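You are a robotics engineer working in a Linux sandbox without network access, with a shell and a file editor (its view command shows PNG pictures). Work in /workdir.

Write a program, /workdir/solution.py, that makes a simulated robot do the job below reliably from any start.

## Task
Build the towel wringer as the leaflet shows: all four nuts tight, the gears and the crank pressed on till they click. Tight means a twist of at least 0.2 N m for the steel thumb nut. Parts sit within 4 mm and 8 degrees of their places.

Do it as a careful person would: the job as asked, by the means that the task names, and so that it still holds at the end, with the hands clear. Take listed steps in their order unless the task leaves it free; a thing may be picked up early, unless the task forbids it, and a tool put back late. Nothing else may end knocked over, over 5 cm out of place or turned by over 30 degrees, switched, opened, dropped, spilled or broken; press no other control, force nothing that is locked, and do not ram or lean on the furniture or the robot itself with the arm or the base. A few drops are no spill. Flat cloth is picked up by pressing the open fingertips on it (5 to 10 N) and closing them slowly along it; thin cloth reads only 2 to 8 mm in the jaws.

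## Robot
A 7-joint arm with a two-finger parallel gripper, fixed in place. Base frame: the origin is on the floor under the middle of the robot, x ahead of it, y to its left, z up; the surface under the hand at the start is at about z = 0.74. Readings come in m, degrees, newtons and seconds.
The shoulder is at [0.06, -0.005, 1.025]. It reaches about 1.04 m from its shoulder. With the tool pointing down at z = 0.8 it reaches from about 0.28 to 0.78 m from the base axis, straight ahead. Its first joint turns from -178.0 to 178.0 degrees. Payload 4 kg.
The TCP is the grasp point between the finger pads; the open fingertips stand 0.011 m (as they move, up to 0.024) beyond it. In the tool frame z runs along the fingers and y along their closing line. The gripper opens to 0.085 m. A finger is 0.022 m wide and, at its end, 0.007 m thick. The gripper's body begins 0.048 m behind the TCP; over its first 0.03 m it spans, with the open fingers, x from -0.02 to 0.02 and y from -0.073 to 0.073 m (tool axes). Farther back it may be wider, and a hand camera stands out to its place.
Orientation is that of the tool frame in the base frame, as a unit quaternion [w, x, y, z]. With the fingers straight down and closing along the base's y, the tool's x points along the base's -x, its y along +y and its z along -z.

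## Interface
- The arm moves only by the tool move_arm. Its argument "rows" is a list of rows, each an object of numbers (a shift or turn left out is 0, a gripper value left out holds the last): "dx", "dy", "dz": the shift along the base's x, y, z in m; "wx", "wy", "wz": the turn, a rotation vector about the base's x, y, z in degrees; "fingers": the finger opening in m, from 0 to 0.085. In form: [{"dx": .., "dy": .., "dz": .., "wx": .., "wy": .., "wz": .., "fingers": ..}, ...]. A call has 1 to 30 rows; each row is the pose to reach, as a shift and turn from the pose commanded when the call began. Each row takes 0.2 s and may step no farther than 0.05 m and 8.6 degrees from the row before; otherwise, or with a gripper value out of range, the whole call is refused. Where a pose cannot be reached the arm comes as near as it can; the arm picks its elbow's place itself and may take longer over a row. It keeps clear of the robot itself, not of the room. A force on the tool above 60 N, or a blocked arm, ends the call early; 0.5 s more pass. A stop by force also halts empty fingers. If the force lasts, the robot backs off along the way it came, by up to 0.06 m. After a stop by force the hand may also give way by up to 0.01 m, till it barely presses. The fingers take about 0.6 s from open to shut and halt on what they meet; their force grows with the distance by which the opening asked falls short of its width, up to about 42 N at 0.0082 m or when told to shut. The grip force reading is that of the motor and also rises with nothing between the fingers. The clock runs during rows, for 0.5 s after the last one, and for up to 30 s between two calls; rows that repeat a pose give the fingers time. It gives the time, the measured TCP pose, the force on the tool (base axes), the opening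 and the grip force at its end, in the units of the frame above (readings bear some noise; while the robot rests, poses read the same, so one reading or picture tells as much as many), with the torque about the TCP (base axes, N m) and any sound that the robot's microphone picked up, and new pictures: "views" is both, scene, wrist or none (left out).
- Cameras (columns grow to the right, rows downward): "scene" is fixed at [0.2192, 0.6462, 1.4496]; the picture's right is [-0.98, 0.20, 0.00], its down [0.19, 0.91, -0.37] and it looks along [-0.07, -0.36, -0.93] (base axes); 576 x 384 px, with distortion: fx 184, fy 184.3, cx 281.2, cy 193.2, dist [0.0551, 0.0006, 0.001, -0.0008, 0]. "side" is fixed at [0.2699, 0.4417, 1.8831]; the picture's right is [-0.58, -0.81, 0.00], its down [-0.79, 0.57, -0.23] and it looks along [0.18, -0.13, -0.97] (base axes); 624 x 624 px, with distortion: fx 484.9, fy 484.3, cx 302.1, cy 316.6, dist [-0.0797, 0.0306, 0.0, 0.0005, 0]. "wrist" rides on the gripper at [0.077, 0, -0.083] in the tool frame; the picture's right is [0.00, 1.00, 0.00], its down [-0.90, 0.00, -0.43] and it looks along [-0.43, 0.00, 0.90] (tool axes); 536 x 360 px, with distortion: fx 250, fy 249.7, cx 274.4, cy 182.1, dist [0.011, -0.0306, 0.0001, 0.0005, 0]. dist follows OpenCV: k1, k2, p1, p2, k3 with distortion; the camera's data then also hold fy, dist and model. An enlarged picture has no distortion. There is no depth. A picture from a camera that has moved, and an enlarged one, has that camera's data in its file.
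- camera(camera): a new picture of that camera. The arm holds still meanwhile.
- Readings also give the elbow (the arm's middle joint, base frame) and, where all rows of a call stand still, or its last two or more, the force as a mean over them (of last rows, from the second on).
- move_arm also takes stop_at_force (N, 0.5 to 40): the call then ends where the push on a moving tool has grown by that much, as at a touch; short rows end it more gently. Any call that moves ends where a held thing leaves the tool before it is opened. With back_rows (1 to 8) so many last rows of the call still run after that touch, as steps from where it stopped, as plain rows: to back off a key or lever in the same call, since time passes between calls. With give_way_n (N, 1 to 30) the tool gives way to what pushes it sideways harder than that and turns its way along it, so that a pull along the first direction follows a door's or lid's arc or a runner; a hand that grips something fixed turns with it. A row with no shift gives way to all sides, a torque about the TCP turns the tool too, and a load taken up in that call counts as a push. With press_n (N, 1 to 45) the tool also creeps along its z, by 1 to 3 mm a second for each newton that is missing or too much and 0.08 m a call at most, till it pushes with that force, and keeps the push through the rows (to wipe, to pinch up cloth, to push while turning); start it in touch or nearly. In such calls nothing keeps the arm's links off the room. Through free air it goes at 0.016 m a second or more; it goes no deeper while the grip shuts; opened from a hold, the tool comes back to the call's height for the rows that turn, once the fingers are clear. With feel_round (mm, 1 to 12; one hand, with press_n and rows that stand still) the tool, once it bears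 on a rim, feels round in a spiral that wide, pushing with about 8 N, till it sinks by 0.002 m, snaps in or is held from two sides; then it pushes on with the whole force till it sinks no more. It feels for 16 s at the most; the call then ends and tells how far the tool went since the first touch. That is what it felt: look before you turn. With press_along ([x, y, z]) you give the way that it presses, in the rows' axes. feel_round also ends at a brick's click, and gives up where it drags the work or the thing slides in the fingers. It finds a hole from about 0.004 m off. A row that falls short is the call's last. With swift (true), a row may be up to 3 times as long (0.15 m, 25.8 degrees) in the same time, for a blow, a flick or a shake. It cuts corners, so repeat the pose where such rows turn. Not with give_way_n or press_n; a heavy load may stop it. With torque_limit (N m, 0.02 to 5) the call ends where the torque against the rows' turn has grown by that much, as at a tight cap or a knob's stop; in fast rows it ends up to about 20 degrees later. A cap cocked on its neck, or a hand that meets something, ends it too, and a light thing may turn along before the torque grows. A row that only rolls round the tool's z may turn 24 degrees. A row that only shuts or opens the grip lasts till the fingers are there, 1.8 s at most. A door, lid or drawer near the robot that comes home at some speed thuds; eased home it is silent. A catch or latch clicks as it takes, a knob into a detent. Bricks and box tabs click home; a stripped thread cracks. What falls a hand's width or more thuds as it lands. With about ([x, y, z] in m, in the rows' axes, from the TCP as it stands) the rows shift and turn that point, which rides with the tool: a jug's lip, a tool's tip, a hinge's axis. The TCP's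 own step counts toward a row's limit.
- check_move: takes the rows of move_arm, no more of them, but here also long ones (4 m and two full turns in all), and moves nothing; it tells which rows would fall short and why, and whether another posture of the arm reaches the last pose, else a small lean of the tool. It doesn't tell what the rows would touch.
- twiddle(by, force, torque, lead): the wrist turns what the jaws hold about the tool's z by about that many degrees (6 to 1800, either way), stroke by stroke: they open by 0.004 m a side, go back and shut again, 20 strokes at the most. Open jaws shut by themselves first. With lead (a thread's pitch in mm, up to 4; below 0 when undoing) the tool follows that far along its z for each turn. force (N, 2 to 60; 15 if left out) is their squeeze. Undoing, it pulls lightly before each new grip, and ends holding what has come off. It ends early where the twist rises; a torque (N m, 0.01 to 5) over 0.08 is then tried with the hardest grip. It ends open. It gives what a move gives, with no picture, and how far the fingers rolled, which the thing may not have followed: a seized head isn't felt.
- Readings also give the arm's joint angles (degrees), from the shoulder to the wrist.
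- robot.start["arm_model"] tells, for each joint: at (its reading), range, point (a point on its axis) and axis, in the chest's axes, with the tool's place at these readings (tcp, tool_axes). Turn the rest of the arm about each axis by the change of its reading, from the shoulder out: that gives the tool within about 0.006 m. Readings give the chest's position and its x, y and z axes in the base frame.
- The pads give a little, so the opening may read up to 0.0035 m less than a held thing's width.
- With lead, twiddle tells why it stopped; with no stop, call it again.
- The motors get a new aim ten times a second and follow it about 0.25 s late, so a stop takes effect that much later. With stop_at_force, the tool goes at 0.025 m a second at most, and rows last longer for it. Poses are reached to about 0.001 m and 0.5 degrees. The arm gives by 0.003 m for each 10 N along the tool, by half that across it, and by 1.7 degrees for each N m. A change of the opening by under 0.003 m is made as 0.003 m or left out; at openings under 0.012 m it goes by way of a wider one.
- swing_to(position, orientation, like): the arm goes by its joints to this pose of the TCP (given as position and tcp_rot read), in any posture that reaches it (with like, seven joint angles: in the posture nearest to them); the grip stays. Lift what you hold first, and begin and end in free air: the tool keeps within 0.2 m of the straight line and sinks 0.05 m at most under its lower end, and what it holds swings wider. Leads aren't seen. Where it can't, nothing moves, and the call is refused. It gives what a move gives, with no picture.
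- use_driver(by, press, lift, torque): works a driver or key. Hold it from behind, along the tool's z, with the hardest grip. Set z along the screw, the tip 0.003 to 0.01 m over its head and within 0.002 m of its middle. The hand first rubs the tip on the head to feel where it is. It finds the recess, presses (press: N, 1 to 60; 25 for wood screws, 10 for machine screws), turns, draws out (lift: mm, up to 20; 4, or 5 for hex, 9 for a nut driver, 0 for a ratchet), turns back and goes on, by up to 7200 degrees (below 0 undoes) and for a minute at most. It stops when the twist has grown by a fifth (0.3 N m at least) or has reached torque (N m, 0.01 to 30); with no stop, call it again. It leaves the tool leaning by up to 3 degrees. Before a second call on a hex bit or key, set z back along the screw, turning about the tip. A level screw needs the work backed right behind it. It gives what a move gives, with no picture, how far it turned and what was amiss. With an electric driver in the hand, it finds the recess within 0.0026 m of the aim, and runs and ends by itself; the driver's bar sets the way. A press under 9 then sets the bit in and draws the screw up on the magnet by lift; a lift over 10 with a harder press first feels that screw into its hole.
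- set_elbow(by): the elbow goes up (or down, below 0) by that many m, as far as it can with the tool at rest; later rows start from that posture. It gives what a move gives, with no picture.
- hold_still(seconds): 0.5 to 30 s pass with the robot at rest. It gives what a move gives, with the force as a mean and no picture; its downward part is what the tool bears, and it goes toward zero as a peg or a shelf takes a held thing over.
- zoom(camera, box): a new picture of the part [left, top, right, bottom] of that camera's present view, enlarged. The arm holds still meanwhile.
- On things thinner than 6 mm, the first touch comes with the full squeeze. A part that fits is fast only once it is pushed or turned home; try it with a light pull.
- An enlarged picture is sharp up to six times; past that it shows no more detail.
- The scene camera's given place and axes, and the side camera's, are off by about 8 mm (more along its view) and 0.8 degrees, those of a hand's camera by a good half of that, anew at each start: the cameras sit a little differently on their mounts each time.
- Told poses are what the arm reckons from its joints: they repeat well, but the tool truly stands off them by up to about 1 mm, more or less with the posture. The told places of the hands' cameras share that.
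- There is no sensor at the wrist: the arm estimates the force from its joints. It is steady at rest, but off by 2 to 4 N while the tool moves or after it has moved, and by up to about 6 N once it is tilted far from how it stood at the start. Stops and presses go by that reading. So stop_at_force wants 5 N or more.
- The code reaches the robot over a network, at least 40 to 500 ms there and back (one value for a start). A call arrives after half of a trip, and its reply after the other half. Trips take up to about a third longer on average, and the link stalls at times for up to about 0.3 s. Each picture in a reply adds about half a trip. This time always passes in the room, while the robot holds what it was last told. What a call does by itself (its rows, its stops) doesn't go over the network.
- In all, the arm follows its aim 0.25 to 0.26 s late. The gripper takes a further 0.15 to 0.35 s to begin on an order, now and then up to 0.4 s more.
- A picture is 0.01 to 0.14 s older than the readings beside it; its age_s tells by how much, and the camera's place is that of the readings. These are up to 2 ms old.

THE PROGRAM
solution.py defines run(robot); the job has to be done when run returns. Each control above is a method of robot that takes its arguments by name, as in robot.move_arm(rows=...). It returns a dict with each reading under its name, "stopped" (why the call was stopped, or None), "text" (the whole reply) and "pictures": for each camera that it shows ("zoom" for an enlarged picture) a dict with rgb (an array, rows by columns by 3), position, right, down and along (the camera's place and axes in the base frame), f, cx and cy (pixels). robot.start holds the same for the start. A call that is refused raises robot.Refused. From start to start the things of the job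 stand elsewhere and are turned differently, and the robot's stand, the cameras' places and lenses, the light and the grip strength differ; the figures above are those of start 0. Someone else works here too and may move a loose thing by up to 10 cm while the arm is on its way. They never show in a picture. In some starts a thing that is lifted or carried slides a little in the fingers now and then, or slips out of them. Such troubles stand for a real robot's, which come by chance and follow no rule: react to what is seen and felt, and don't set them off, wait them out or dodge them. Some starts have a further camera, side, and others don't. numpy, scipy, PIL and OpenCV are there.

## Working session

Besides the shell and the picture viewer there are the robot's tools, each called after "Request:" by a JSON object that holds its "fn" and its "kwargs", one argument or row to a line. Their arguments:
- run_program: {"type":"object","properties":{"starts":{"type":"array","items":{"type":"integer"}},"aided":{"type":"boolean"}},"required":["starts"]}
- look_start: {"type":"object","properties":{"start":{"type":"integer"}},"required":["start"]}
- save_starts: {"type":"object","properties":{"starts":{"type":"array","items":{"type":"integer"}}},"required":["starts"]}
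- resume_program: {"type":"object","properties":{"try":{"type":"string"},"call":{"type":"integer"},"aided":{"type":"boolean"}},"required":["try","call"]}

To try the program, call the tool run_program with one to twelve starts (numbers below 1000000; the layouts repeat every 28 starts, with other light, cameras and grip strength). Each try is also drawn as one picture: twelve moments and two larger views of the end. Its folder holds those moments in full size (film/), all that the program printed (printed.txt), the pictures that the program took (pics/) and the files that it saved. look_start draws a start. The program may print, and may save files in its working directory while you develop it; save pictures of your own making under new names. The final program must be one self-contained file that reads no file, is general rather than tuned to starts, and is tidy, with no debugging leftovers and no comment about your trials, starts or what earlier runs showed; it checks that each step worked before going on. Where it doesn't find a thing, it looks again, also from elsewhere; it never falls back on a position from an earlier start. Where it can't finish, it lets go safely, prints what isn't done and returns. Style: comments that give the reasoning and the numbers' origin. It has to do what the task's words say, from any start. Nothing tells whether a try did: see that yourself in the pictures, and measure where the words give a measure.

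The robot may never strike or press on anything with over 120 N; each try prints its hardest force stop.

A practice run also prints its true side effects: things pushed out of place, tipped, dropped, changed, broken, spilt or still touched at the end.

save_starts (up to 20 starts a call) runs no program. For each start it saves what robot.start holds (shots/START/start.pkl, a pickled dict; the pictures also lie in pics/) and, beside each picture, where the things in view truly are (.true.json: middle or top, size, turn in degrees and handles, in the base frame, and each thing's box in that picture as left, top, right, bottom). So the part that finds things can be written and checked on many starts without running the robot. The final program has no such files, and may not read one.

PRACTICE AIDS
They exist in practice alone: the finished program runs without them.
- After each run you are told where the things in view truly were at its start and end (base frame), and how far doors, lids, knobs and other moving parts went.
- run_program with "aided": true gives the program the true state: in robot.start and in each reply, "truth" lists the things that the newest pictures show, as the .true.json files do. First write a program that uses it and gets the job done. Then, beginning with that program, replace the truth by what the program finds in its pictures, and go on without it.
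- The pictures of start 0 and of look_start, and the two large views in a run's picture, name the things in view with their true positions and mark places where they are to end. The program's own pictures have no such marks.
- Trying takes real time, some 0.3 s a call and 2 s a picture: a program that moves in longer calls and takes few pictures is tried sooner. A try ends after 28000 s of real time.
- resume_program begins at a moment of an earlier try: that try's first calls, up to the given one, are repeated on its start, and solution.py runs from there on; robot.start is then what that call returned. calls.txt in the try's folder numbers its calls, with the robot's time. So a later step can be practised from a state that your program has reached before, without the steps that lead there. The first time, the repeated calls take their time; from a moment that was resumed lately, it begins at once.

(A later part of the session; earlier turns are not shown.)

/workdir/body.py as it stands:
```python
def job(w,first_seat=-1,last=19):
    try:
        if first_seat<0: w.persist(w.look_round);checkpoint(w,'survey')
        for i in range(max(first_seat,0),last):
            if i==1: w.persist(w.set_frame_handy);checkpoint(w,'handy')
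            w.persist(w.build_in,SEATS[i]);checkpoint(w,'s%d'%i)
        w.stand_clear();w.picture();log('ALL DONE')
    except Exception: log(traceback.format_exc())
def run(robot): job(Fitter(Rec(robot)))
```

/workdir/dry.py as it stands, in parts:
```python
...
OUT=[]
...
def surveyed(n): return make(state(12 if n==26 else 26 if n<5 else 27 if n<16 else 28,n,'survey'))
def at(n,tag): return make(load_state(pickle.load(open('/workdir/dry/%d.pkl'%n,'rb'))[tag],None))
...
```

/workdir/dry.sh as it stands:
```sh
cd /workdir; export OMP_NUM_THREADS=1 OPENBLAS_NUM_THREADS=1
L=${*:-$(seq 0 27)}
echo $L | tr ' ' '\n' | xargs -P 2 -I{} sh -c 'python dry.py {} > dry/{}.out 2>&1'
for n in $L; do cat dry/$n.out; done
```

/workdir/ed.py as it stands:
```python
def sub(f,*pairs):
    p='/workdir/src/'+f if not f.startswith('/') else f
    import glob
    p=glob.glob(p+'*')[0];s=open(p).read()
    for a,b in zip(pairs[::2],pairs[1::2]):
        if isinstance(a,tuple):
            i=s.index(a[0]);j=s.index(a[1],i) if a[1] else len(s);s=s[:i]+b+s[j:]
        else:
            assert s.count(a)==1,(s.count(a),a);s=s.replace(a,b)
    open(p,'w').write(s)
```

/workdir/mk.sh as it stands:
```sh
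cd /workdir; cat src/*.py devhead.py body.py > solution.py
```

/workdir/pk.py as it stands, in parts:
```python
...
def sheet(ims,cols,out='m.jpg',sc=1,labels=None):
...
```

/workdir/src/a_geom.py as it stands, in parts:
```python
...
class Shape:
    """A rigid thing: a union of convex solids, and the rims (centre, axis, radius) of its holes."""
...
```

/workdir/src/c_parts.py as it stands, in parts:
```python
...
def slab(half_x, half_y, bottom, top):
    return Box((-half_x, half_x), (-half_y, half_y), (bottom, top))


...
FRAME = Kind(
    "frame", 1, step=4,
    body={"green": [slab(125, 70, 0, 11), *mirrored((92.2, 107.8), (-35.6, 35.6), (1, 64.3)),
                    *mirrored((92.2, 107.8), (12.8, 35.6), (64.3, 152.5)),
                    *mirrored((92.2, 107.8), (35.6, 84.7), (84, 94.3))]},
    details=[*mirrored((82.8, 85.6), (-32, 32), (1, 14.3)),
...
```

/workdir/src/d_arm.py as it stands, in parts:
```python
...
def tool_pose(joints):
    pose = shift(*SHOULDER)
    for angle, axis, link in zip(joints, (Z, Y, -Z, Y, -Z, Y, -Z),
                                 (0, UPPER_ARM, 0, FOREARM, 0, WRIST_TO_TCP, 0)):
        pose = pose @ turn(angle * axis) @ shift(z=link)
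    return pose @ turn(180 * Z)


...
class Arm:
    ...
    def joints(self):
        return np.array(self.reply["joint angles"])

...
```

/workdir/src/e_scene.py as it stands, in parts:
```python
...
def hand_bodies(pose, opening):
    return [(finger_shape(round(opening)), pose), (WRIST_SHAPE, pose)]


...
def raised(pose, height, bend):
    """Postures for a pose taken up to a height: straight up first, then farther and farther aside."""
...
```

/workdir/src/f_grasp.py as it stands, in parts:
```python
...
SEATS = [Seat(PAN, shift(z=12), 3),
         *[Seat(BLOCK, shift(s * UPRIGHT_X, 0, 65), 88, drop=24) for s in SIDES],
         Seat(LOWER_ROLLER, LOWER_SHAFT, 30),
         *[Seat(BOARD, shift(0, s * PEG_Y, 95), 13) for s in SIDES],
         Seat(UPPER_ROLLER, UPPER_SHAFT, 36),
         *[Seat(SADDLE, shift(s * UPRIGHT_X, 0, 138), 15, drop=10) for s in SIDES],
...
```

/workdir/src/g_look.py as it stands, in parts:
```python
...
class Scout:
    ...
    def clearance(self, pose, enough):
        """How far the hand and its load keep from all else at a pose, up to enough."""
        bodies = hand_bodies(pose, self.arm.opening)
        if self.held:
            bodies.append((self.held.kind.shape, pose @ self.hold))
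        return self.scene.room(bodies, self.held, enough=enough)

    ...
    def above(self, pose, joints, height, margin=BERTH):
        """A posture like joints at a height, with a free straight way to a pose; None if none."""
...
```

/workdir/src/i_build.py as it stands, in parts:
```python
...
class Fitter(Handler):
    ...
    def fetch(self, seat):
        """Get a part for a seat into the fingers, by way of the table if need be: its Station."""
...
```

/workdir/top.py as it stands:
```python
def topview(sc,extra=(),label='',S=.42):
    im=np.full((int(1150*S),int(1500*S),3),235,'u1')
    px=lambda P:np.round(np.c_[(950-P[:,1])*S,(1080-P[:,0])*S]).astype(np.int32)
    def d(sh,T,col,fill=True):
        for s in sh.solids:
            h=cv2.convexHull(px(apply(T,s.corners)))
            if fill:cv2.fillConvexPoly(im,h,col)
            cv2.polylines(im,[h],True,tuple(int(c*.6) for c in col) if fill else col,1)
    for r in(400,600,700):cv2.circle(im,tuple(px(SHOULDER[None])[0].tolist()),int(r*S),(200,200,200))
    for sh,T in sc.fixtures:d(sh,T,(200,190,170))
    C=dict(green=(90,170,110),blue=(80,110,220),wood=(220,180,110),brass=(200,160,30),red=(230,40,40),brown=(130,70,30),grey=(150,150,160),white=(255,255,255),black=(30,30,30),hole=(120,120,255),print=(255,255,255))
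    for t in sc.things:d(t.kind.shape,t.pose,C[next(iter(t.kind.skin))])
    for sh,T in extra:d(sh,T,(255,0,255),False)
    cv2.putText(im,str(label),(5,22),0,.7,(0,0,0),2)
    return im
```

```bash
cd /workdir && cat src/i_build.py
```

```text
# ---------------------------------------------------------------------------------------------
# Building the wringer.
# ---------------------------------------------------------------------------------------------

PITCH = 1.0     # mm; the studs are M6
TIGHT = 0.3     # N m: the 0.2 that is asked for, and the 0.1 by which the torque reading wavers
STROKE = 264    # degrees of one turning stroke, well inside the last joint's range


class Fitter(Handler):
    """Builds the parts in, checking each by eye, by feel and by ear."""

    def measure_frame(self, views, near):
        """Refine the frame's pose, above all near a point."""
        frame = self.scene.frame
        pose, support = fit(self.past(views, frame), FRAME.shape, frame.pose,
                            (1.5, 1.5, 0.01, 0.001, 0.001, 0.3), (3, 2, 1.2, 0.7), shift(*near))
        shown = sum(len(match.points) for match in matches_of(views, FRAME.shape, pose, 1))
        log("frame", *[x for d in [shift(*-near) @ pose @ inv(frame.pose) @ shift(*near)] for x in (d[:2, 3], rotvec_of(d)[2:])], "%.2f" % support, shown)
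        if shown > 30 and support < SURE:
            self.find_frame_again()
            raise Trouble("the frame was no longer where it had been seen")
        self.scene.move(frame, pose)

    def find_frame_again(self):
        frame = self.scene.frame
        bearing, radius = from_shoulder(frame.centre)
        views = [view for _, view in self.look_from([(bearing + aside, radius) for aside in (14, -14)])]
        guesses = [frame.pose] + [pose for view in views
                                  for _, pose in scan(view, FRAME, shift(z=self.scene.table))]
        # Its many parallel edges can hold a fit a few mm beside the truth, so each fit is tried
        # again from round about.
        best = max((fit(views, FRAME.shape, guess, ON_TABLE, (6, 4, 2, 1.5)) for guess in guesses),
                   key=itemgetter(1))
        for step in 2 * [*np.eye(6)[[0, 1, 5]], *-np.eye(6)[[0, 1, 5]]]:
            if best[1] < 2.5 * SURE:
                guess = best[0] @ motion(step * (8, 8, 0, 0, 0, 4))
                best = max(best, fit(views, FRAME.shape, guess, ON_TABLE, (6, 4, 2, 1.5)),
                           key=itemgetter(1))
        pose, support = best
        log("frame again", (pose - frame.pose)[:3, 3], rotvec_of(pose @ inv(frame.pose)), support)
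        if support < 1.6 * SURE:
            raise Trouble("the frame is not to be seen")
        self.scene.move(frame, max(likes(FRAME, pose), key=lambda like: like[:, 0] @ frame.pose[:, 0]))

    def slide_frame(self, way):
        """Grip the frame, slide it through the given poses and look where it has come to stand."""
        arm, frame = self.arm, self.scene.frame
        steps = [pose @ inv(way[0]) for pose in way]
        grip = inv(frame.pose) @ way[0] @ frame_grip(way)
        self.open_to(WIDE_OPEN)
        self.travel(frame.pose @ grip @ shift(z=-60))
        self.measure_frame([self.picture()], arm.pose[:3, 3])
        self.ease(frame.pose @ grip @ shift(z=-15))
        if self.feel(-15 * Z, 2) > 1.5:
            raise Trouble("the fingers met something on their way to the frame")
        arm.grip(0)
        if abs(arm.opening - FRAME_GRASP.width) < 3:
            tools = [step @ arm.aim for step in steps]
            arm.follow([pose for start, end in zip(tools, tools[1:])
                        for pose in between(start, end, 3, 1.5)])
            self.scene.move(frame, shift(z=frame.pose[2, 3]) @ levelled(arm.pose @ inv(grip)))
        arm.grip(WIDE_OPEN)
        self.ease(arm.aim @ shift(z=-70))
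        self.find_frame_again()

    def set_frame_handy(self):
        """Settle which end gets the gears; where neither can be worked at, slide the frame."""
        scene, frame = self.scene, self.scene.frame
        for _ in range(10):
            for spare, pose in itertools.product((40, 20, 0), likes(FRAME, frame.pose)):
                if handy(scene, pose, spare):
                    return scene.move(frame, pose)      # what is in by now is alike end for end
            way, blocking = plan_slide(scene)
            log("slide", (way[-1] - way[0])[:3, 3], rotvec_of(way[-1] @ inv(way[0])), [t.kind.name for t in blocking])
            if blocking:
                self.clear_away(blocking[0], [(FRAME.rough, pose) for pose in way[::2]])
            else:
                self.slide_frame(way)
        raise Trouble("the frame could not be brought within reach")

    def clear_away(self, thing, taken):
        """Put a thing somewhere else than where the bodies taken are going to be."""
        crowded = copy.copy(self.scene)
        crowded.fixtures = crowded.fixtures + taken
        for pose in stopovers(crowded, thing, thing.kind.laid[::-1]):
            plan = plan_move(self.scene, thing, thing.pose, pose)
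            if plan:
                self.take(plan)
                return self.put_down(plan.place)
        raise Trouble(f"a {thing.kind.name} is in the frame's way")

    def draw_near(self, boards):
        """Hook a board by its far edge and draw it to the near end of its rack; tells if it did."""
        arm, scene = self.arm, self.scene
        board = min(boards, key=lambda board: from_shoulder(board.centre)[1])
        board.pose = max(likes(BOARD, board.pose), key=lambda like: like[:3, 1] @ (board.centre - SHOULDER))
        pull = max([-apply(inv(board.pose), pose[:3, 3])[1]
                    for shape, pose in scene.fixtures if shape is FIXTURES[BOARD]], default=0)
        for lean, along in itertools.product(range(25, 56, 5), (0, 25, -25)) if pull > 15 else ():
            # The fingertips' lower edges go 6 mm below its top, their sides 5 mm beyond its edge.
            hook = (shift(along, 27 + 6 * np.tan(np.radians(lean)), 2) @ turn(lean * X)
                    @ from_axes(Y, X, -Z, 0 * Z) @ shift(11, 0, -fingertip(WIDE_OPEN)))
            way = [shift(0, -back, up) @ hook for back, up in ((0, 40), (0, 0), (pull + 5, 0))]
            joints = best_posture(board.pose @ way[0])
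            self.open_to(WIDE_OPEN)
            if follows(joints, board.pose @ way) and joints[3] > 20 and self.passable(board.pose @ way[:2], 1):
                log("draw", lean, along, pull)
                self.travel(board.pose @ way[0])
                board.pose = self.close_up(board)[0]
                self.ease(board.pose @ shift(z=-25) @ way[0])
                if self.feel(-15 * Z, 2) < 2.5:
                    self.feel(-(pull + 5) * board.pose[:3, 1], 4, BUMP)
                    board.pose = board.pose @ shift(y=5 + apply(inv(board.pose), arm.pose[:3, 3])[1] - hook[1, 3])
                self.ease(shift(*10 * board.pose[:3, 1] + 40 * Z) @ arm.aim)
                self.check_place(board)
                return True
        return False

    def fetch(self, seat):
        """Get a part for a seat into the fingers, by way of the table if need be: its Station."""
        scene, kind = self.scene, seat.kind
        goal = scene.frame.pose @ seat.pose
        for _ in range(4):
            if all(thing.built_in is not None for thing in scene.of(kind)):
                self.survey([kind], fallen=True)
            loose = [thing for thing in scene.of(kind) if thing.built_in is None]
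            if not loose:
                raise Trouble("it is nowhere to be seen")
            plans = [plan_move(scene, thing, thing.pose, goal, seat) for thing in loose]
            plan = min(filter(None, plans), key=first, default=None)
            # A board that the jaws reach only aslant is better drawn nearer, where there is room.
            if kind is BOARD and (not plan or abs(plan.grasp.pose[2, 1]) > 0.1) and self.draw_near(loose):
                continue
            if plan:
                self.take(plan)
                return plan.place
            plan = next(filter(None, (plan_stopover(scene, thing, seat) for thing in loose)), None)
            if not plan:
                break
            log("stopover", plan.place.pose[:3, 3])
            self.take(plan)
            self.put_down(plan.place)
        raise Trouble("the hand can't get a fitting grip on it")

    def height(self, seat, pose):
        """How far out of its seat a part at this pose is."""
        return (inv(self.scene.frame.pose) @ pose - seat.pose)[:3, 3] @ seat.out

    def line_up(self, seat, place):
        """Bring the held part before its seat, judging both in the same pictures: its Station."""
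        frame = self.scene.frame
        home = inv(frame.pose) @ place.pose

        def tool_at(before):
            return frame.pose @ shift(*(seat.entry + before) * seat.out) @ home @ inv(self.hold)

        # A nut hides its stud, so it is held beside it for the looks.
        aside = shift(-24 * (seat.kind is NUT))
        for before in (12, 5):
            if self.has_slid():
                place = self.place_for(frame.pose @ seat.pose, seat)
                if not place:
                    raise Trouble("it has slid too far in the fingers")
                home = inv(frame.pose) @ place.pose
            if norm((tool_at(before) - self.arm.aim)[:3, 3]) > 30:
                self.travel(tool_at(30))
            self.ease(tool_at(before) @ aside)
            self.measure_frame(self.measure_hold(), apply(frame.pose @ home, seat.kind.shape.centre))
        self.ease(tool_at(3))
        return place

    def slide_in(self, seat, end):
        """Push the held part along its way till it is end mm from home; tells if it got there."""
        arm, out = self.arm, self.scene.frame.pose[:3, :3] @ seat.out

        def height():
            return self.height(seat, arm.pose @ self.hold)

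        for _ in range(3):
            # Slowly where it may catch, faster in between, and slowly again at the end.
            for mark, step in ((seat.entry - 6, 1), (end + 5, 3), (end, 1)):
                if end <= mark < height() - 0.5 and self.feel((mark - height()) * out, step) > 2.5:
                    break
            log("slid to %.1f of %.1f" % (height(), end))
            if height() < end + 3.5:
                return True
            early = height() - seat.entry
            if early > 1.2:
                # It stands out of the fingers farther than was thought, which also misled the eye.
                self.hold = self.gripped = shift(*-early * out @ arm.pose[:3, :3]) @ self.gripped
                return False
            before = height()
            arm.follow([arm.aim] * 3, press_n=8, feel_round=3, press_along=(-out).tolist())
            log("FELT to %.1f" % height())
            if height() > before - 1.5:
                break
        return False

    def press_on(self, out):
        """Press harder and harder till it clicks; from about 30 N on, the frame would slide."""
        for force in (10, 14, 18, 22, 27):
            self.arm.follow([self.arm.aim] * 10, press_n=force, press_along=(-out).tolist())
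            if "snap" in self.arm.heard or "click" in self.arm.heard:
                return True
        return False

    def insert(self, seat, place):
        """Put the held part into its seat and let go of it."""
        arm, thing, frame = self.arm, self.held, self.scene.frame
        for _ in range(3):
            place = self.line_up(seat, place)
            out, arm.heard = frame.pose[:3, :3] @ seat.out, ""
            # A part that is not dropped is aimed a little past its place, so that it is felt to bear.
            there = self.slide_in(seat, place.drop or seat.thread - 1.5)
            if seat.kind in (GEAR, CRANK):
                there = self.height(seat, arm.pose @ self.hold) < 8 and self.press_on(out)
            if there:
                break
            self.check_grip()
            self.feel((seat.entry + 12 - self.height(seat, arm.pose @ self.hold)) * out, 3, 20)
        else:
            raise Trouble("it does not go in")
        self.let_go(place.play)
        thing.built_in = min(likes(seat.kind, seat.pose),
                             key=lambda like: norm(rotvec_of(inv(frame.pose @ like) @ thing.pose)))
        thing.pose = frame.pose @ thing.built_in
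        if not seat.thread:
            self.ease(shift(*45 * out) @ arm.aim)
        return thing

    def screw_down(self, seat, nut):
        """Run a nut down its stud in long strokes, then try it with the torque."""
        arm, frame = self.arm, self.scene.frame
        upright = turn(from_shoulder(nut.centre)[0] * Z) @ FINGERS_DOWN
        opening, left = self.grasp.width + 9, seat.thread

        def tool_at(roll):
            # The fingertips end 3.5 mm above the nut's foot, which keeps them off the bridge.
            foot = apply(frame.pose @ seat.pose, left * Z)[2]
            return shift(*nut.pose[:2, 3], foot + 3.5 + fingertip(24)) @ upright @ turn(roll * Z)

        def roll(by, opening, **options):
            return arm.follow([arm.aim @ turn(angle * Z) for angle in
                               (*np.linspace(0, by, int(abs(by) / 22.1) + 2), by)], opening, **options)

        def go_to(angle):
            self.freely(roll(angle - rotvec_of(inv(upright) @ arm.aim)[2], opening))
            self.ease(tool_at(angle))

        def measure():
            # Two looks from opposite sides give its axis and its height.
            nut.pose, views = frame.pose @ seat.pose @ shift(z=left), []
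            for angle in (90, -90):
                self.freely(roll(angle - rotvec_of(inv(upright) @ arm.aim)[2], opening))
                views.append(self.picture(nut.centre, 25))
            nut.pose, support = fit(self.past(views, nut), NUT.shape, nut.pose,
                                    (1.5, 1.5, 3, 0.1, 0.1, 0.1), (4, 3, 2, 1.2, 0.8))
            log("nut at", (inv(frame.pose @ seat.pose) @ nut.pose)[:3, 3], support)
            if support < SURE or norm((inv(frame.pose @ seat.pose) @ nut.pose)[:2, 3]) > 3:
                raise Trouble("it is not on its stud")
            return self.height(seat, nut.pose)

        left = measure()
        for _ in range(4):
            for _ in range(int(max(left + 0.3, 0) / PITCH * 360 / STROKE) + 1):
                left = max(0, left - PITCH * STROKE / 360)
                go_to(-STROKE / 2)
                if roll(STROKE, 0, torque_limit=1.5 * TIGHT) and left < 1.5:
                    break
            go_to(-90)
            tight = arm.call("twiddle", by=360, torque=TIGHT, lead=PITCH)
            go_to(90)
            left = measure()
            if tight and left < 1.5:
                return self.ease(shift(z=30) @ arm.aim)
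        raise Trouble("it does not get tight")

    def inspect(self, seat, thing):
        """Whether a part sits in its place, judged from where it shows well."""
        arm, shape = self.arm, thing.kind.shape

        def merit(pose, joints):
            self.lens.pose, self.lens.hand = pose @ CAMERA, hand_bodies(pose, arm.opening)[:1]
            seen = self.past([self.lens], thing)[0].sees(self.lens.trace(thing.kind.rough, thing.pose)[0])
            return min(seen.mean(), 0.6) - np.abs(joints - arm.joints).max() / 600

        options = [(merit(arm.aim, arm.joints) + 0.1, arm.aim)]
        for side, slope, roll in itertools.product(range(0, 360, 30), (40, 60, 80), (0, 60, -60)):
            way = (self.scene.frame.pose @ turn(side * Z) @ turn(-slope * Y))[:3, 0]
            pose = looking(thing.centre + (235 + shape.radius / 2) * way, thing.centre, roll)
            if posture(pose) is not None:
                options.append((merit(pose, posture(pose)), pose))
        pose = next(pose for _, pose in sorted(options, key=first, reverse=True)
                    if pose is arm.aim or self.passable([pose], 20))
        if pose is not arm.aim:
            self.travel(pose)
        pose, support, _ = self.close_up(thing, (), (1, 1, 2, 1, 1, 1), (3, 2, 1.2, 0.8))
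        # The task allows 4 mm and 8 degrees.
        return (support > SURE and norm((pose - thing.pose)[:3, 3]) < 3.8
                and norm(rotvec_of(pose @ inv(thing.pose))) < 6)

    def build_in(self, seat):
        thing = self.insert(seat, self.fetch(seat))
        if seat.thread:
            self.screw_down(seat, thing)
        elif not self.inspect(seat, thing):
            log("NOT SEATED")

    def recover(self):
        """After a trouble: have the fingers empty and clear, and know where the part is."""
        arm, thing = self.arm, self.held
        if self.holding():
            self.put_down()
        elif thing:
            self.let_go(8)
            self.ease(arm.aim @ shift(z=-30))
            self.find_again(thing)

    def persist(self, step, *arguments):
        """Do a step, starting it afresh after a trouble."""
        for left in range(5, -1, -1):
            try:
                self.recover()
                return step(*arguments)
            except Trouble as trouble:
                log("TROUBLE", trouble)
                if not left:
                    raise

    def look_round(self):
        scene = self.scene
        if not scene.frame:
            self.find_frame()
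        self.survey()
        scene.fence()
        log("missing", [kind.name for kind in self.missing()])

    def stand_clear(self):
        if self.holding():
            self.put_down()
        self.held = None
        self.travel(self.overview(from_shoulder(self.arm.pose[:3, 3])[0], 450))
```

```bash
cd /workdir && cat dry.py dev.py pk.py; cat dry/10.out; tail -20 dry/10.txt
```

```text
# offline dry run: python dry.py START... ; kinematic fake robot, vision stubbed
exec(open('/workdir/dev.py').read())
import traceback
OUT=[]
def log(*a): OUT.append(' '.join(str(x) for x in a))
REAL=np.array([[-175,175],[-126,126],[-175,175],[2,145],[-175,175],[-117,117],[-175,175]],float)
def ik(q,T):
    q=q.copy()
    for it in range(25):
        P=tool_pose(q);e=np.r_[(T-P)[:3,3]/5,rotvec_of(T@inv(P))]
        if norm(e)<.01:break
        pose=shift(*SHOULDER);J=[]
        for a,ax,l in zip(q,(Z,Y,-Z,Y,-Z,Y,-Z),(0,UPPER_ARM,0,FOREARM,0,WRIST_TO_TCP,0)):
            d=pose[:3,:3]@ax;J.append(np.r_[np.radians(np.cross(d,P[:3,3]-pose[:3,3]))/5,d]);pose=pose@turn(a*ax)@shift(z=l)
        J=np.array(J).T
        for _ in range(2):
            dq=J.T@np.linalg.solve(J@J.T+1e-3*np.eye(6),e)
            out=(q+dq<REAL[:,0])&(q<=REAL[:,0])|(q+dq>REAL[:,1])&(q>=REAL[:,1])
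            if not out.any():break
            J[:,out]=0
        q=np.clip(q+dq*min(1,15/np.abs(dq).max()),*REAL.T)
    return q,norm(e)
class Fake:
    class Refused(Exception):pass
    def __init__(s,w): s.w=w;s.q,_=ik(w.arm.joints,w.arm.aim);s.T=w.arm.aim;s.width=w.arm.opening;s.n=0;s.t=0;s.pics=0;s.t0=0
    def reply(s,stopped=None,**k):
        s.n+=1;s.t+=.8
        return dict(position=(s.T[:3,3]/1000).tolist(),tcp_rot=np.roll(Rotation.from_matrix(s.T[:3,:3]).as_quat(),1).tolist(),width=s.width/1000,stopped=stopped,wrist_force=[0,0,0],torque=[0,0,0],**{'joint angles':s.q.tolist()},**k)
    def check(s,Ts,what):
        w=s.w;sc=w.scene;b=sc.bounds;sc.bounds=None
        skip=[w.held]+sc.of(BOARD)*('draw_near' in [f.name for f in traceback.extract_stack()])+[t for t in sc.things if t.kind is NUT and norm(t.centre-Ts[-1][:3,3])<25]+[sc.frame]*(abs(s.width-72)<.1)
        r=min(sc.room(hand_bodies(T,s.width),*skip,enough=1) for T in Ts);sc.bounds=b
        if r<0.2: log('!! hand touches %.1f'%r,what,[f.name for f in traceback.extract_stack()[-9:-3]])
    def move_arm(s,rows,**k):
        T0=s.T;Ts=[];prev=T0
        for r in rows:
            T=shift(*[1000*r[a] for a in('dx','dy','dz')])@turn([r[a] for a in('wx','wy','wz')],T0[:3,3])@T0
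            d=rotvec_of(inv(prev)@T)
            if norm((T-prev)[:3,3])>50 or (norm(d)>8.6 and not(norm(d[:2])<.5 and norm(d)<=24)): raise s.Refused('long row')
            q,e=ik(s.q,T);prev=T
            if np.abs(q-s.q).max()>45: log('!! joint jump',s.q.round(),q.round())
            s.q=q
            if e>.3:
                s.T=tool_pose(q);log('!! short',q.round(),[f.name for f in traceback.extract_stack()[-9:-3]]);return s.reply('short')
            s.T=T;Ts.append(T)
            if 'fingers' in r:
                s.width=1000*r['fingers']
                if s.width==0:
                    s.width=72 if 'slide_frame' in [f.name for f in traceback.extract_stack()] else s.w.want
        if rows[-1].get('fingers',1)>0: s.check(Ts,'rows')
        return s.reply(heard='snap' if 'press_n' in k else '')
    def swing_to(s,position,orientation,like):
        like=np.array(like);s.check([tool_pose(q) for q in np.linspace(s.q,like,12)],'swing')
        s.q=like;s.T=tool_pose(like);return s.reply()
    def twiddle(s,**k): return s.reply('tight')
class V: pass
def fit(views,shape,pose,*a,**k):
    return pose,.6
def matches_of(*a):return []
def scan(*a):return []
def likeness(*a):return 1
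class Dry(Fitter):
    def picture(s,*a): s.robot.pics+=1;return V()
    def take(s,plan): s.want=plan.grasp.width;return super().take(plan)
    def survey(s,*a,**k): log('!! survey')
def checkpoint(w,tag): log('==',tag,w.robot.n,'cpu %.0f'%(time.time()-w.t0));w.states[tag]=dump_state_(w)
def dump_state_(w):
    st=w.states;w.states=None;c=w.__class__;w.__class__=Fitter
    try: return dump_state(w)
    finally: w.states=st;w.__class__=c
def make(w):
    w.__class__=Dry;w.arm.readings=1;w.arm.heard=''
    if not isinstance(getattr(w.scene,'bounds',None),ConvexHull): w.scene.fence()
    for k,v in DEFAULTS.items():
        if not hasattr(w,k): setattr(w,k,v)
    w.robot=w.arm.robot=Fake(w);w.t0=time.time();w.states={};return w
DEFAULTS={}
def surveyed(n): return make(state(12 if n==26 else 26 if n<5 else 27 if n<16 else 28,n,'survey'))
def at(n,tag): return make(load_state(pickle.load(open('/workdir/dry/%d.pkl'%n,'rb'))[tag],None))
exec(open('/workdir/body.py').read());exec(open('/workdir/top.py').read())
if sys.argv[0].endswith('dry.py'):
    os.makedirs('/workdir/dry',exist_ok=True)
    for n in map(int,sys.argv[1:]):
        OUT.clear();w=surveyed(n);job(w,0)
        open('/workdir/dry/%d.txt'%n,'w').write('\n'.join(OUT));pickle.dump(w.states,open('/workdir/dry/%d.pkl'%n,'wb'))
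        last='';print('#### start',n,'calls',w.robot.n,'pics',w.robot.pics,'cpu %.0f'%(time.time()-w.t0),'stopovers',sum(l.startswith('stopover') for l in OUT),'vias',sum(l.startswith('route 2') for l in OUT),'ALL DONE' in OUT[-1]);seen=set()
        for l in OUT:
            if l.startswith('=='):last=l.split()[1]
            if l.startswith(('!!','TROUBLE','NOT','slide')) and (last,l[:14]) not in seen: print('  after',last,l[:170]);seen.add((last,l[:14]))
            if l.startswith('Traceback') and 'Trouble:' not in l: print(l[-700:])
        sys.stdout.flush()
from pk import *
import time
for f in sorted(glob.glob('/workdir/src/*.py')): exec(compile(open(f).read(),f,'exec'))
np.set_printoptions(precision=2,suppress=True,linewidth=200)
def tool(c):
    T=shift(*c['p']*1000);T[:3,:3]=c['R'];return T
def draw(v,items,sc=1,col=(255,0,255),im=None):
    if im is None: im=cv2.resize(gam(v.rgb),None,fx=sc,fy=sc,interpolation=cv2.INTER_CUBIC)
    for sh,T in items:
        P,px,_=v.trace(sh,T)
        for p in px[v.sees(P)]:
            x,y=np.round((p+.5)*sc-.5).astype(int);im[y,x]=col
            if sc>1: im[y,x+1]=col
    return im
exec(open('/workdir/devhead.py').read().replace("open('log.txt','w')","sys.stdout"))
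def state(run,start,tag): return load_state(open(rundir(run,start)+'/state_%s.txt'%tag).read().split()[1],None)
import sys,glob,pickle,os,numpy as np,cv2
def rundir(run,start=None): return sorted(glob.glob(f'/workdir/runs/{int(run):03d}_start'+('*' if start is None else str(start))))[0]
def load(run,i,start=None): return pickle.load(open(rundir(run,start)+f'/c{i:03d}.pkl','rb'))
def sheet(ims,cols,out='m.jpg',sc=1,labels=None):
    if os.path.exists(out):os.remove(out)
    h=max(i.shape[0] for i in ims);w=max(i.shape[1] for i in ims);L=[]
    for k,i in enumerate(ims):
        m=np.zeros((h,w,3),'u1');m[:i.shape[0],:i.shape[1]]=i
        if sc!=1:m=cv2.resize(m,None,fx=sc,fy=sc,interpolation=cv2.INTER_AREA if sc<1 else cv2.INTER_CUBIC)
        if labels is not None:cv2.putText(m,str(labels[k]),(3,14),0,.5,(255,255,0),1)
        L.append(m)
    L+=[L[0]*0]*(-len(L)%cols)
    cv2.imwrite(out,np.vstack([np.hstack(L[i:i+cols]) for i in range(0,len(L),cols)])[...,::-1],[1,93])
def gam(i,g=.7): return (255*(i/255)**g).astype('u1')
def pics(run,start):
    d=rundir(run,start);M=pickle.load(open(d+'/meta.pkl','rb'))
    F=sorted([f for f in glob.glob(d+'/pics/*.png') if ('wrist' in f or 'zoom' in f)],key=lambda f:int(os.path.basename(f).split('_')[0]))[-len(M):]
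    class P(dict):
        def __missing__(s,k):
            if k!='rgb':raise KeyError(k)
            return cv2.imread(s['file'])[...,::-1].copy()
    return [P(m,file=f) for m,f in zip(M,F)]
#### start 10 calls 148 pics 57 cpu 21 stopovers 0 vias 0 False
  after s0 slide [-57.79  23.18   0.01] [  0.   0. -10.] []
  after s5 TROUBLE there is no free way
TROUBLE there is no free way
TROUBLE there is no free way
TROUBLE there is no free way
Traceback (most recent call last):
  File "<string>", line 6, in job
  File "/workdir/src/i_build.py", line 326, in persist
    self.recover()
    ~~~~~~~~~~~~^^
  File "/workdir/src/i_build.py", line 316, in recover
    self.put_down()
    ~~~~~~~~~~~~~^^
  File "/workdir/src/h_work.py", line 143, in put_down
    self.travel(shift(z=30) @ place.pose @ inv(self.hold))
    ~~~~~~~~~~~^^^^^^^^^^^^^^^^^^^^^^^^^^^^^^^^^^^^^^^^^^^
  File "/workdir/src/g_look.py", line 82, in travel
    up, *onward = self.route(goal, joints)
                  ~~~~~~~~~~^^^^^^^^^^^^^^
  File "/workdir/src/g_look.py", line 70, in route
    raise Trouble("there is no free way")
Trouble: there is no free way
```

```bash
cd /workdir && cat top.py; grep -n -A12 "== s5" dry/10.txt; cat > t.py <<'E'
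exec(open('dry.py').read())
w=at(10,'s5')
place=w.fetch(SEATS[6])
print('\n'.join(OUT))
print(w.arm.joints, w.arm.aim[:3,3], w.clearance(w.arm.aim,30))
for h in w.scene.table+np.arange(70,440,30):
    o=w.above(w.arm.aim,w.arm.joints,h)
    print(h,o,[ (np.round(tool_pose(j)[:3,3]),round(w.clearance(tool_pose(j),30))) for j in raised(w.arm.aim,h,np.sign(w.arm.joints[5]))][:3])
E
python t.py
```

```text
def topview(sc,extra=(),label='',S=.42):
    im=np.full((int(1150*S),int(1500*S),3),235,'u1')
    px=lambda P:np.round(np.c_[(950-P[:,1])*S,(1080-P[:,0])*S]).astype(np.int32)
    def d(sh,T,col,fill=True):
        for s in sh.solids:
            h=cv2.convexHull(px(apply(T,s.corners)))
            if fill:cv2.fillConvexPoly(im,h,col)
            cv2.polylines(im,[h],True,tuple(int(c*.6) for c in col) if fill else col,1)
    for r in(400,600,700):cv2.circle(im,tuple(px(SHOULDER[None])[0].tolist()),int(r*S),(200,200,200))
    for sh,T in sc.fixtures:d(sh,T,(200,190,170))
    C=dict(green=(90,170,110),blue=(80,110,220),wood=(220,180,110),brass=(200,160,30),red=(230,40,40),brown=(130,70,30),grey=(150,150,160),white=(255,255,255),black=(30,30,30),hole=(120,120,255),print=(255,255,255))
    for t in sc.things:d(t.kind.shape,t.pose,C[next(iter(t.kind.skin))])
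    for sh,T in extra:d(sh,T,(255,0,255),False)
    cv2.putText(im,str(label),(5,22),0,.7,(0,0,0),2)
    return im
127:== s5 140 cpu 16
128-take upper roller 2.0 [473.72 511.84 768.02] [-14.8    0.    -2.61] [0.98 0.   0.17] 14.0 0
129-route 1 152.9489378041485
130-close_up upper roller [473.91 517.34 768.02] [0. 0. 0.] [ 0.  0. -0.] 0.60 1.00
131-feel [ -0.21  -6.07 -34.47] left 0.0
132-close_up upper roller [473.91 517.34 768.02] [0. 0. 0.] [ 0.  0. -0.] 0.60 1.00
133-gripped upper roller 44.0 [ 0.  0. -0.]
134-feel [0. 0. 8.] left 0.0
135-hold [0. 0. 0.] [-0.  0.  0.] 0.60 [0. 0. 0.] [-0.  0.  0.] 0.60 
136-TROUBLE there is no free way
137-TROUBLE there is no free way
138-TROUBLE there is no free way
139-TROUBLE there is no free way
take upper roller 2.0 [473.72 511.84 768.02] [-14.8    0.    -2.61] [0.98 0.   0.17] 14.0 0
route 1 152.9489378041485
close_up upper roller [473.91 517.34 768.02] [0. 0. 0.] [ 0.  0. -0.] 0.60 1.00
feel [ -0.21  -6.07 -34.47] left 0.0
close_up upper roller [473.91 517.34 768.02] [0. 0. 0.] [ 0.  0. -0.] 0.60 1.00
gripped upper roller 44.0 [ 0.  0. -0.]
feel [0. 0. 8.] left 0.0
hold [0. 0. 0.] [-0.  0.  0.] 0.60 [0. 0. 0.] [-0.  0.  0.] 0.60 
[54.06 70.53 -0.01 26.73  5.57 91.06 33.67] [474.   519.94 820.82] 9.445187569213786
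810.420732665762 None [(array([474., 520., 821.]), 9)]
840.420732665762 None [(array([474., 520., 840.]), 1), (array([468., 512., 840.]), -2), (array([459., 500., 840.]), -6)]
870.420732665762 None [(array([474., 520., 870.]), 2), (array([468., 512., 870.]), 0), (array([459., 500., 870.]), -2)]
900.420732665762 None [(array([474., 520., 900.]), 17), (array([468., 512., 900.]), 20), (array([459., 500., 900.]), 14)]
930.420732665762 None [(array([468., 512., 930.]), 23), (array([459., 500., 930.]), 17), (array([449., 516., 930.]), 21)]
960.420732665762 None [(array([459., 500., 960.]), 20), (array([445., 479., 960.]), 1), (array([425., 512., 960.]), 28)]
990.420732665762 None [(array([445., 479., 990.]), 20), (array([425., 512., 990.]), 30), (array([482., 471., 990.]), 29)]
1020.420732665762 None [(array([ 445.,  479., 1020.]), 30), (array([ 421.,  447., 1020.]), 30), (array([ 385.,  506., 1020.]), 30)]
1050.420732665762 None [(array([ 421.,  447., 1050.]), 30), (array([ 386.,  398., 1050.]), 30), (array([ 326.,  496., 1050.]), 15)]
1080.420732665762 None [(array([ 386.,  398., 1080.]), 30), (array([ 498.,  372., 1080.]), 30)]
1110.420732665762 None [(array([ 386.,  398., 1110.]), 30)]
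1140.420732665762 None []
1170.420732665762 None []
```

```bash
cd /workdir && cat >> t.py <<'E'
w0=surveyed(10)
a=topview(w0.scene,(),'before');b=topview(w.scene,hand_bodies(w.arm.aim,44),'now')
sheet([a,b],2)
E
python t.py >/dev/null
```

```text
(no output)
```

View /workdir/m.jpg

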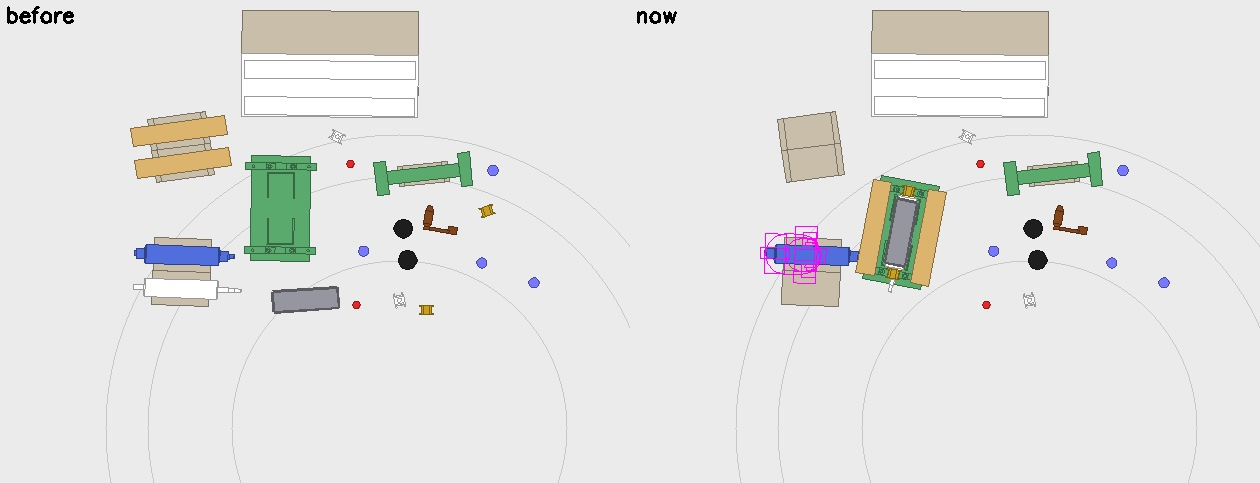

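```bash
cd /workdir && python - <<'E'
from ed import sub
sub('f_','''PIVOT = -130 * X
''','''PIVOT = -130 * X
# The room that the wringer takes once it is built; nothing could be lifted from under its boards.
BUILT = Shape([slab(125, 92, 0, 200)], step=10)
''','''        bodies = [(FRAME.rough, pose) for pose in way]
''','''        bodies = [(FRAME.rough, pose) for pose in way] + [(BUILT, end)]
''')
sub('i_','''[(FRAME.rough, pose) for pose in way[::2]]''','''[(BUILT, pose) for pose in way[::2]]''')
E
time sh dry.sh 1 2 3 4 5 6 7 10 11 12 13 14 16 18 20 24
```

```text
#### start 1 calls 552 pics 154 cpu 33 stopovers 1 vias 0 True
  after s0 slide [-33.92   1.21   0.01] [ 0.01 -0.   15.  ] []
#### start 2 calls 573 pics 160 cpu 42 stopovers 3 vias 0 True
  after s0 slide [-14.7  -17.24   0.01] [ 0. -0. 10.] []
#### start 3 calls 601 pics 166 cpu 45 stopovers 4 vias 0 True
  after s0 slide [-72.62  96.35   0.04] [ -0.     0.01 -20.  ] []
#### start 4 calls 599 pics 164 cpu 47 stopovers 3 vias 0 True
  after s0 slide [-101.17  -16.89    0.01] [ -0.     0.01 -10.  ] ['thumb nut']
#### start 5 calls 408 pics 120 cpu 25 stopovers 0 vias 0 False
  after s0 slide [-21.34  -7.62   0.  ] [ 0.  0. 10.] []
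  after s14 !! survey
  after s14 TROUBLE it is nowhere to be seen
#### start 6 calls 618 pics 170 cpu 65 stopovers 2 vias 0 True
  after s0 slide [ -28.52 -164.14   -0.  ] [ 0. -0. 50.] ['spring', 'thumb nut', 'thumb nut']
#### start 7 calls 542 pics 152 cpu 44 stopovers 1 vias 0 True
  after s0 slide [-22.08   4.61  -0.  ] [-0.  0.  5.] []
#### start 10 calls 575 pics 158 cpu 55 stopovers 1 vias 0 True
  after s0 slide [ -8.21 -81.83  -0.04] [-0.   -0.03 55.  ] ['thumb nut']
#### start 11 calls 590 pics 164 cpu 56 stopovers 2 vias 0 True
  after s0 slide [-33.97 -25.13   0.02] [ -0.01  -0.01 -15.  ] ['spring', 'pressure saddle']
#### start 12 calls 632 pics 174 cpu 70 stopovers 2 vias 0 True
  after s0 slide [ 32.26 -91.66  -0.03] [ 0.02 -0.01 40.  ] ['spring', 'pressure saddle', 'thumb nut', 'thumb nut']
#### start 13 calls 582 pics 160 cpu 43 stopovers 2 vias 0 True
  after s0 slide [  -1.62 -106.81    0.02] [-0.    0.01 35.  ] ['thumb nut']
#### start 14 calls 544 pics 152 cpu 34 stopovers 1 vias 0 True
  after s0 slide [ -7.14 -44.58   0.02] [  0.    -0.01 -20.  ] []
#### start 16 calls 578 pics 160 cpu 43 stopovers 3 vias 0 True
  after s0 slide [-67.59  18.2    0.  ] [ 0. -0. -0.] []
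#### start 18 calls 560 pics 156 cpu 51 stopovers 2 vias 1 True
  after s0 slide [-47.96  33.71   0.  ] [ -0.01  -0.01 -25.  ] []
#### start 20 calls 554 pics 156 cpu 37 stopovers 2 vias 0 True
  after s0 slide [-14.52 -17.4    0.01] [ 0.  0. 10.] []
#### start 24 calls 547 pics 152 cpu 36 stopovers 1 vias 0 True
  after s0 slide [-58.07  29.12  -0.01] [  0.  -0. -15.] []
real	6m22.202s
user	11m49.334s
sys	0m1.607s
```

```bash
cd /workdir && sh mk.sh
```

```text
(no output)
```

Request:
{"fn": "run_program", "kwargs": {
  "starts": [3,6,25],
  "aided": true
}}

```text
start 3: the program ran to its end; ended at 874 s after 338 calls; force stops 0; side effects: wr idler is still touched; picture: runs/030_start3/film.png
truly, at the start (base frame, m): wringer frame middle [0.662, -0.239, 0.841], turned 148.0 degrees; drip pan middle [0.444, -0.145, 0.751], turned 63.0 degrees; bearing block middle [0.657, -0.472, 0.753], turned 62.0 degrees; pressure saddle middle [0.478, -0.356, 0.752], turned 35.0 degrees; coil spring middle [0.268, -0.53, 0.753], turned 114.0 degrees; bearing block middle [0.417, -0.392, 0.753], turned 55.0 degrees; pressure saddle middle [0.356, -0.268, 0.752], turned -144.0 degrees; coil spring middle [0.614, -0.435, 0.753], turned 0.0 degrees; lower roller middle [0.698, 0.117, 0.768], turned 135.0 degrees; upper roller middle [0.761, 0.067, 0.768], turned 135.0 degrees; feed board middle [0.89, -0.04, 0.762], turned -111.0 degrees; feed board middle [0.961, -0.066, 0.762], turned -111.0 degrees; bridge middle [0.47, -0.535, 0.762], turned -116.0 degrees; steel thumb nut middle [0.305, -0.468, 0.747], turned 179.0 degrees; steel thumb nut middle [0.455, -0.264, 0.747], turned 103.0 degrees; steel thumb nut middle [0.318, -0.689, 0.747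], turned 121.0 degrees
truly, at the end (base frame, m): wringer frame middle [0.592, -0.148, 0.841], turned 128.0 degrees; drip pan middle [0.593, -0.148, 0.763], turned 128.0 degrees; bearing block middle [0.654, -0.227, 0.818], turned 128.0 degrees; pressure saddle middle [0.478, -0.356, 0.752], turned 35.0 degrees; coil spring middle [0.268, -0.53, 0.753], turned 114.0 degrees; bearing block middle [0.53, -0.069, 0.818], turned 128.0 degrees; pressure saddle middle [0.356, -0.268, 0.752], turned -144.0 degrees; coil spring middle [0.614, -0.435, 0.753], turned 0.0 degrees; lower roller middle [0.583, -0.136, 0.823], turned 38.0 degrees; upper roller middle [0.589, -0.142, 0.903], turned -18.0 degrees; feed board middle [0.541, -0.189, 0.839], turned -52.0 degrees; feed board middle [0.645, -0.107, 0.839], turned 128.0 degrees; bridge middle [0.47, -0.535, 0.762], turned -116.0 degrees; steel thumb nut middle [0.305, -0.468, 0.747], turned 179.0 degrees; steel thumb nut middle [0.455, -0.264, 0.747], turned 103.0 degrees; steel thumb nut middle [0.318, -0.689, 0.747], turned 121.0 degrees

start 6: the program ran to its end; ended at 2164 s after 889 calls; force stops 0; side effects: none; picture: runs/030_start6/film.png
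truly, at the start (base frame, m): wringer frame middle [0.374, 0.548, 0.841], turned -136.0 degrees; drip pan middle [0.238, 0.365, 0.751], turned -52.0 degrees; bearing block middle [0.746, 0.169, 0.753], turned -115.0 degrees; pressure saddle middle [0.611, 0.236, 0.752], turned -115.0 degrees; coil spring middle [0.422, 0.293, 0.753], turned 151.0 degrees; bearing block middle [0.495, 0.148, 0.753], turned 151.0 degrees; pressure saddle middle [0.483, 0.353, 0.752], turned -94.0 degrees; coil spring middle [0.384, 0.213, 0.753], turned -148.0 degrees; lower roller middle [0.035, 0.628, 0.768], turned -117.0 degrees; upper roller middle [0.065, 0.703, 0.768], turned -118.0 degrees; feed board middle [0.235, 0.742, 0.762], turned -26.0 degrees; feed board middle [0.269, 0.81, 0.762], turned -26.0 degrees; bridge middle [0.624, 0.369, 0.762], turned -44.0 degrees; steel thumb nut middle [0.569, 0.293, 0.747], turned 146.0 degrees; steel thumb nut middle [0.665, 0.599, 0.747], turned 69.0 degrees; steel thumb nut middle [0.391, 0.339, 0.747], turned 5.0 degrees
truly, at the end (base frame, m): wringer frame middle [0.346, 0.38, 0.841], turned -86.0 degrees; drip pan middle [0.347, 0.381, 0.763], turned -86.0 degrees; bearing block middle [0.338, 0.48, 0.818], turned -86.0 degrees; pressure saddle middle [0.354, 0.281, 0.89], turned -86.0 degrees; coil spring middle [0.353, 0.281, 0.905], turned -169.0 degrees; bearing block middle [0.353, 0.281, 0.818], turned 94.0 degrees; pressure saddle middle [0.338, 0.48, 0.89], turned -86.0 degrees; coil spring middle [0.338, 0.48, 0.905], turned -130.0 degrees; lower roller middle [0.346, 0.367, 0.823], turned -176.0 degrees; upper roller middle [0.347, 0.376, 0.866], turned -176.0 degrees; feed board middle [0.412, 0.386, 0.839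], turned 94.0 degrees; feed board middle [0.281, 0.376, 0.839], turned 94.0 degrees; bridge middle [0.347, 0.381, 0.924], turned -85.0 degrees; steel thumb nut middle [0.382, 0.283, 0.935], turned 171.0 degrees; steel thumb nut middle [0.311, 0.478, 0.935], turned 88.0 degrees; steel thumb nut middle [0.326, 0.278, 0.935], turned -7.0 degrees

start 25: the program ran to its end; ended at 607 s after 266 calls; force stops 0; side effects: wr board1 is still touched; picture: runs/030_start25/film.png
truly, at the start (base frame, m): wringer frame middle [0.573, 0.187, 0.841], turned -91.0 degrees; drip pan middle [0.4, 0.236, 0.751], turned -108.0 degrees; bearing block middle [0.477, -0.14, 0.753], turned -39.0 degrees; pressure saddle middle [0.431, 0.051, 0.752], turned -115.0 degrees; coil spring middle [0.739, -0.053, 0.753], turned -159.0 degrees; bearing block middle [0.73, 0.205, 0.753], turned 110.0 degrees; pressure saddle middle [0.396, -0.109, 0.752], turned 29.0 degrees; coil spring middle [0.514, 0.019, 0.753], turned -81.0 degrees; lower roller middle [0.369, 0.507, 0.768], turned -174.0 degrees; upper roller middle [0.448, 0.524, 0.768], turned -174.0 degrees; feed board middle [0.639, 0.511, 0.762], turned -57.0 degrees; feed board middle [0.703, 0.553, 0.762], turned -57.0 degrees; bridge middle [0.636, -0.077, 0.762], turned -92.0 degrees; steel thumb nut middle [0.712, 0.05, 0.747], turned 84.0 degrees; steel thumb nut middle [0.672, -0.291, 0.747], turned 163.0 degrees; steel thumb nut middle [0.736, -0.105, 0.747], turned -4.0 degrees
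truly, at the end (base frame, m): wringer frame middle [0.573, 0.188, 0.841], turned -91.0 degrees; drip pan middle [0.573, 0.188, 0.763], turned -91.0 degrees; bearing block middle [0.571, 0.088, 0.818], turned -91.0 degrees; pressure saddle middle [0.431, 0.051, 0.752], turned -115.0 degrees; coil spring middle [0.739, -0.053, 0.753], turned -159.0 degrees; bearing block middle [0.575, 0.287, 0.818], turned 89.0 degrees; pressure saddle middle [0.396, -0.109, 0.752], turned 29.0 degrees; coil spring middle [0.514, 0.019, 0.753], turned -81.0 degrees; lower roller middle [0.573, 0.172, 0.823], turned 179.0 degrees; upper roller middle [0.448, 0.524, 0.768], turned -174.0 degrees; feed board middle [0.638, 0.187, 0.839], turned -91.0 degrees; feed board middle [0.591, 0.059, 1.062], turned 6.0 degrees; bridge middle [0.636, -0.077, 0.762], turned -92.0 degrees; steel thumb nut middle [0.712, 0.05, 0.747], turned 84.0 degrees; steel thumb nut middle [0.672, -0.291, 0.747], turned 163.0 degrees; steel thumb nut middle [0.736, -0.105, 0.747], turned -4.0 degrees
```

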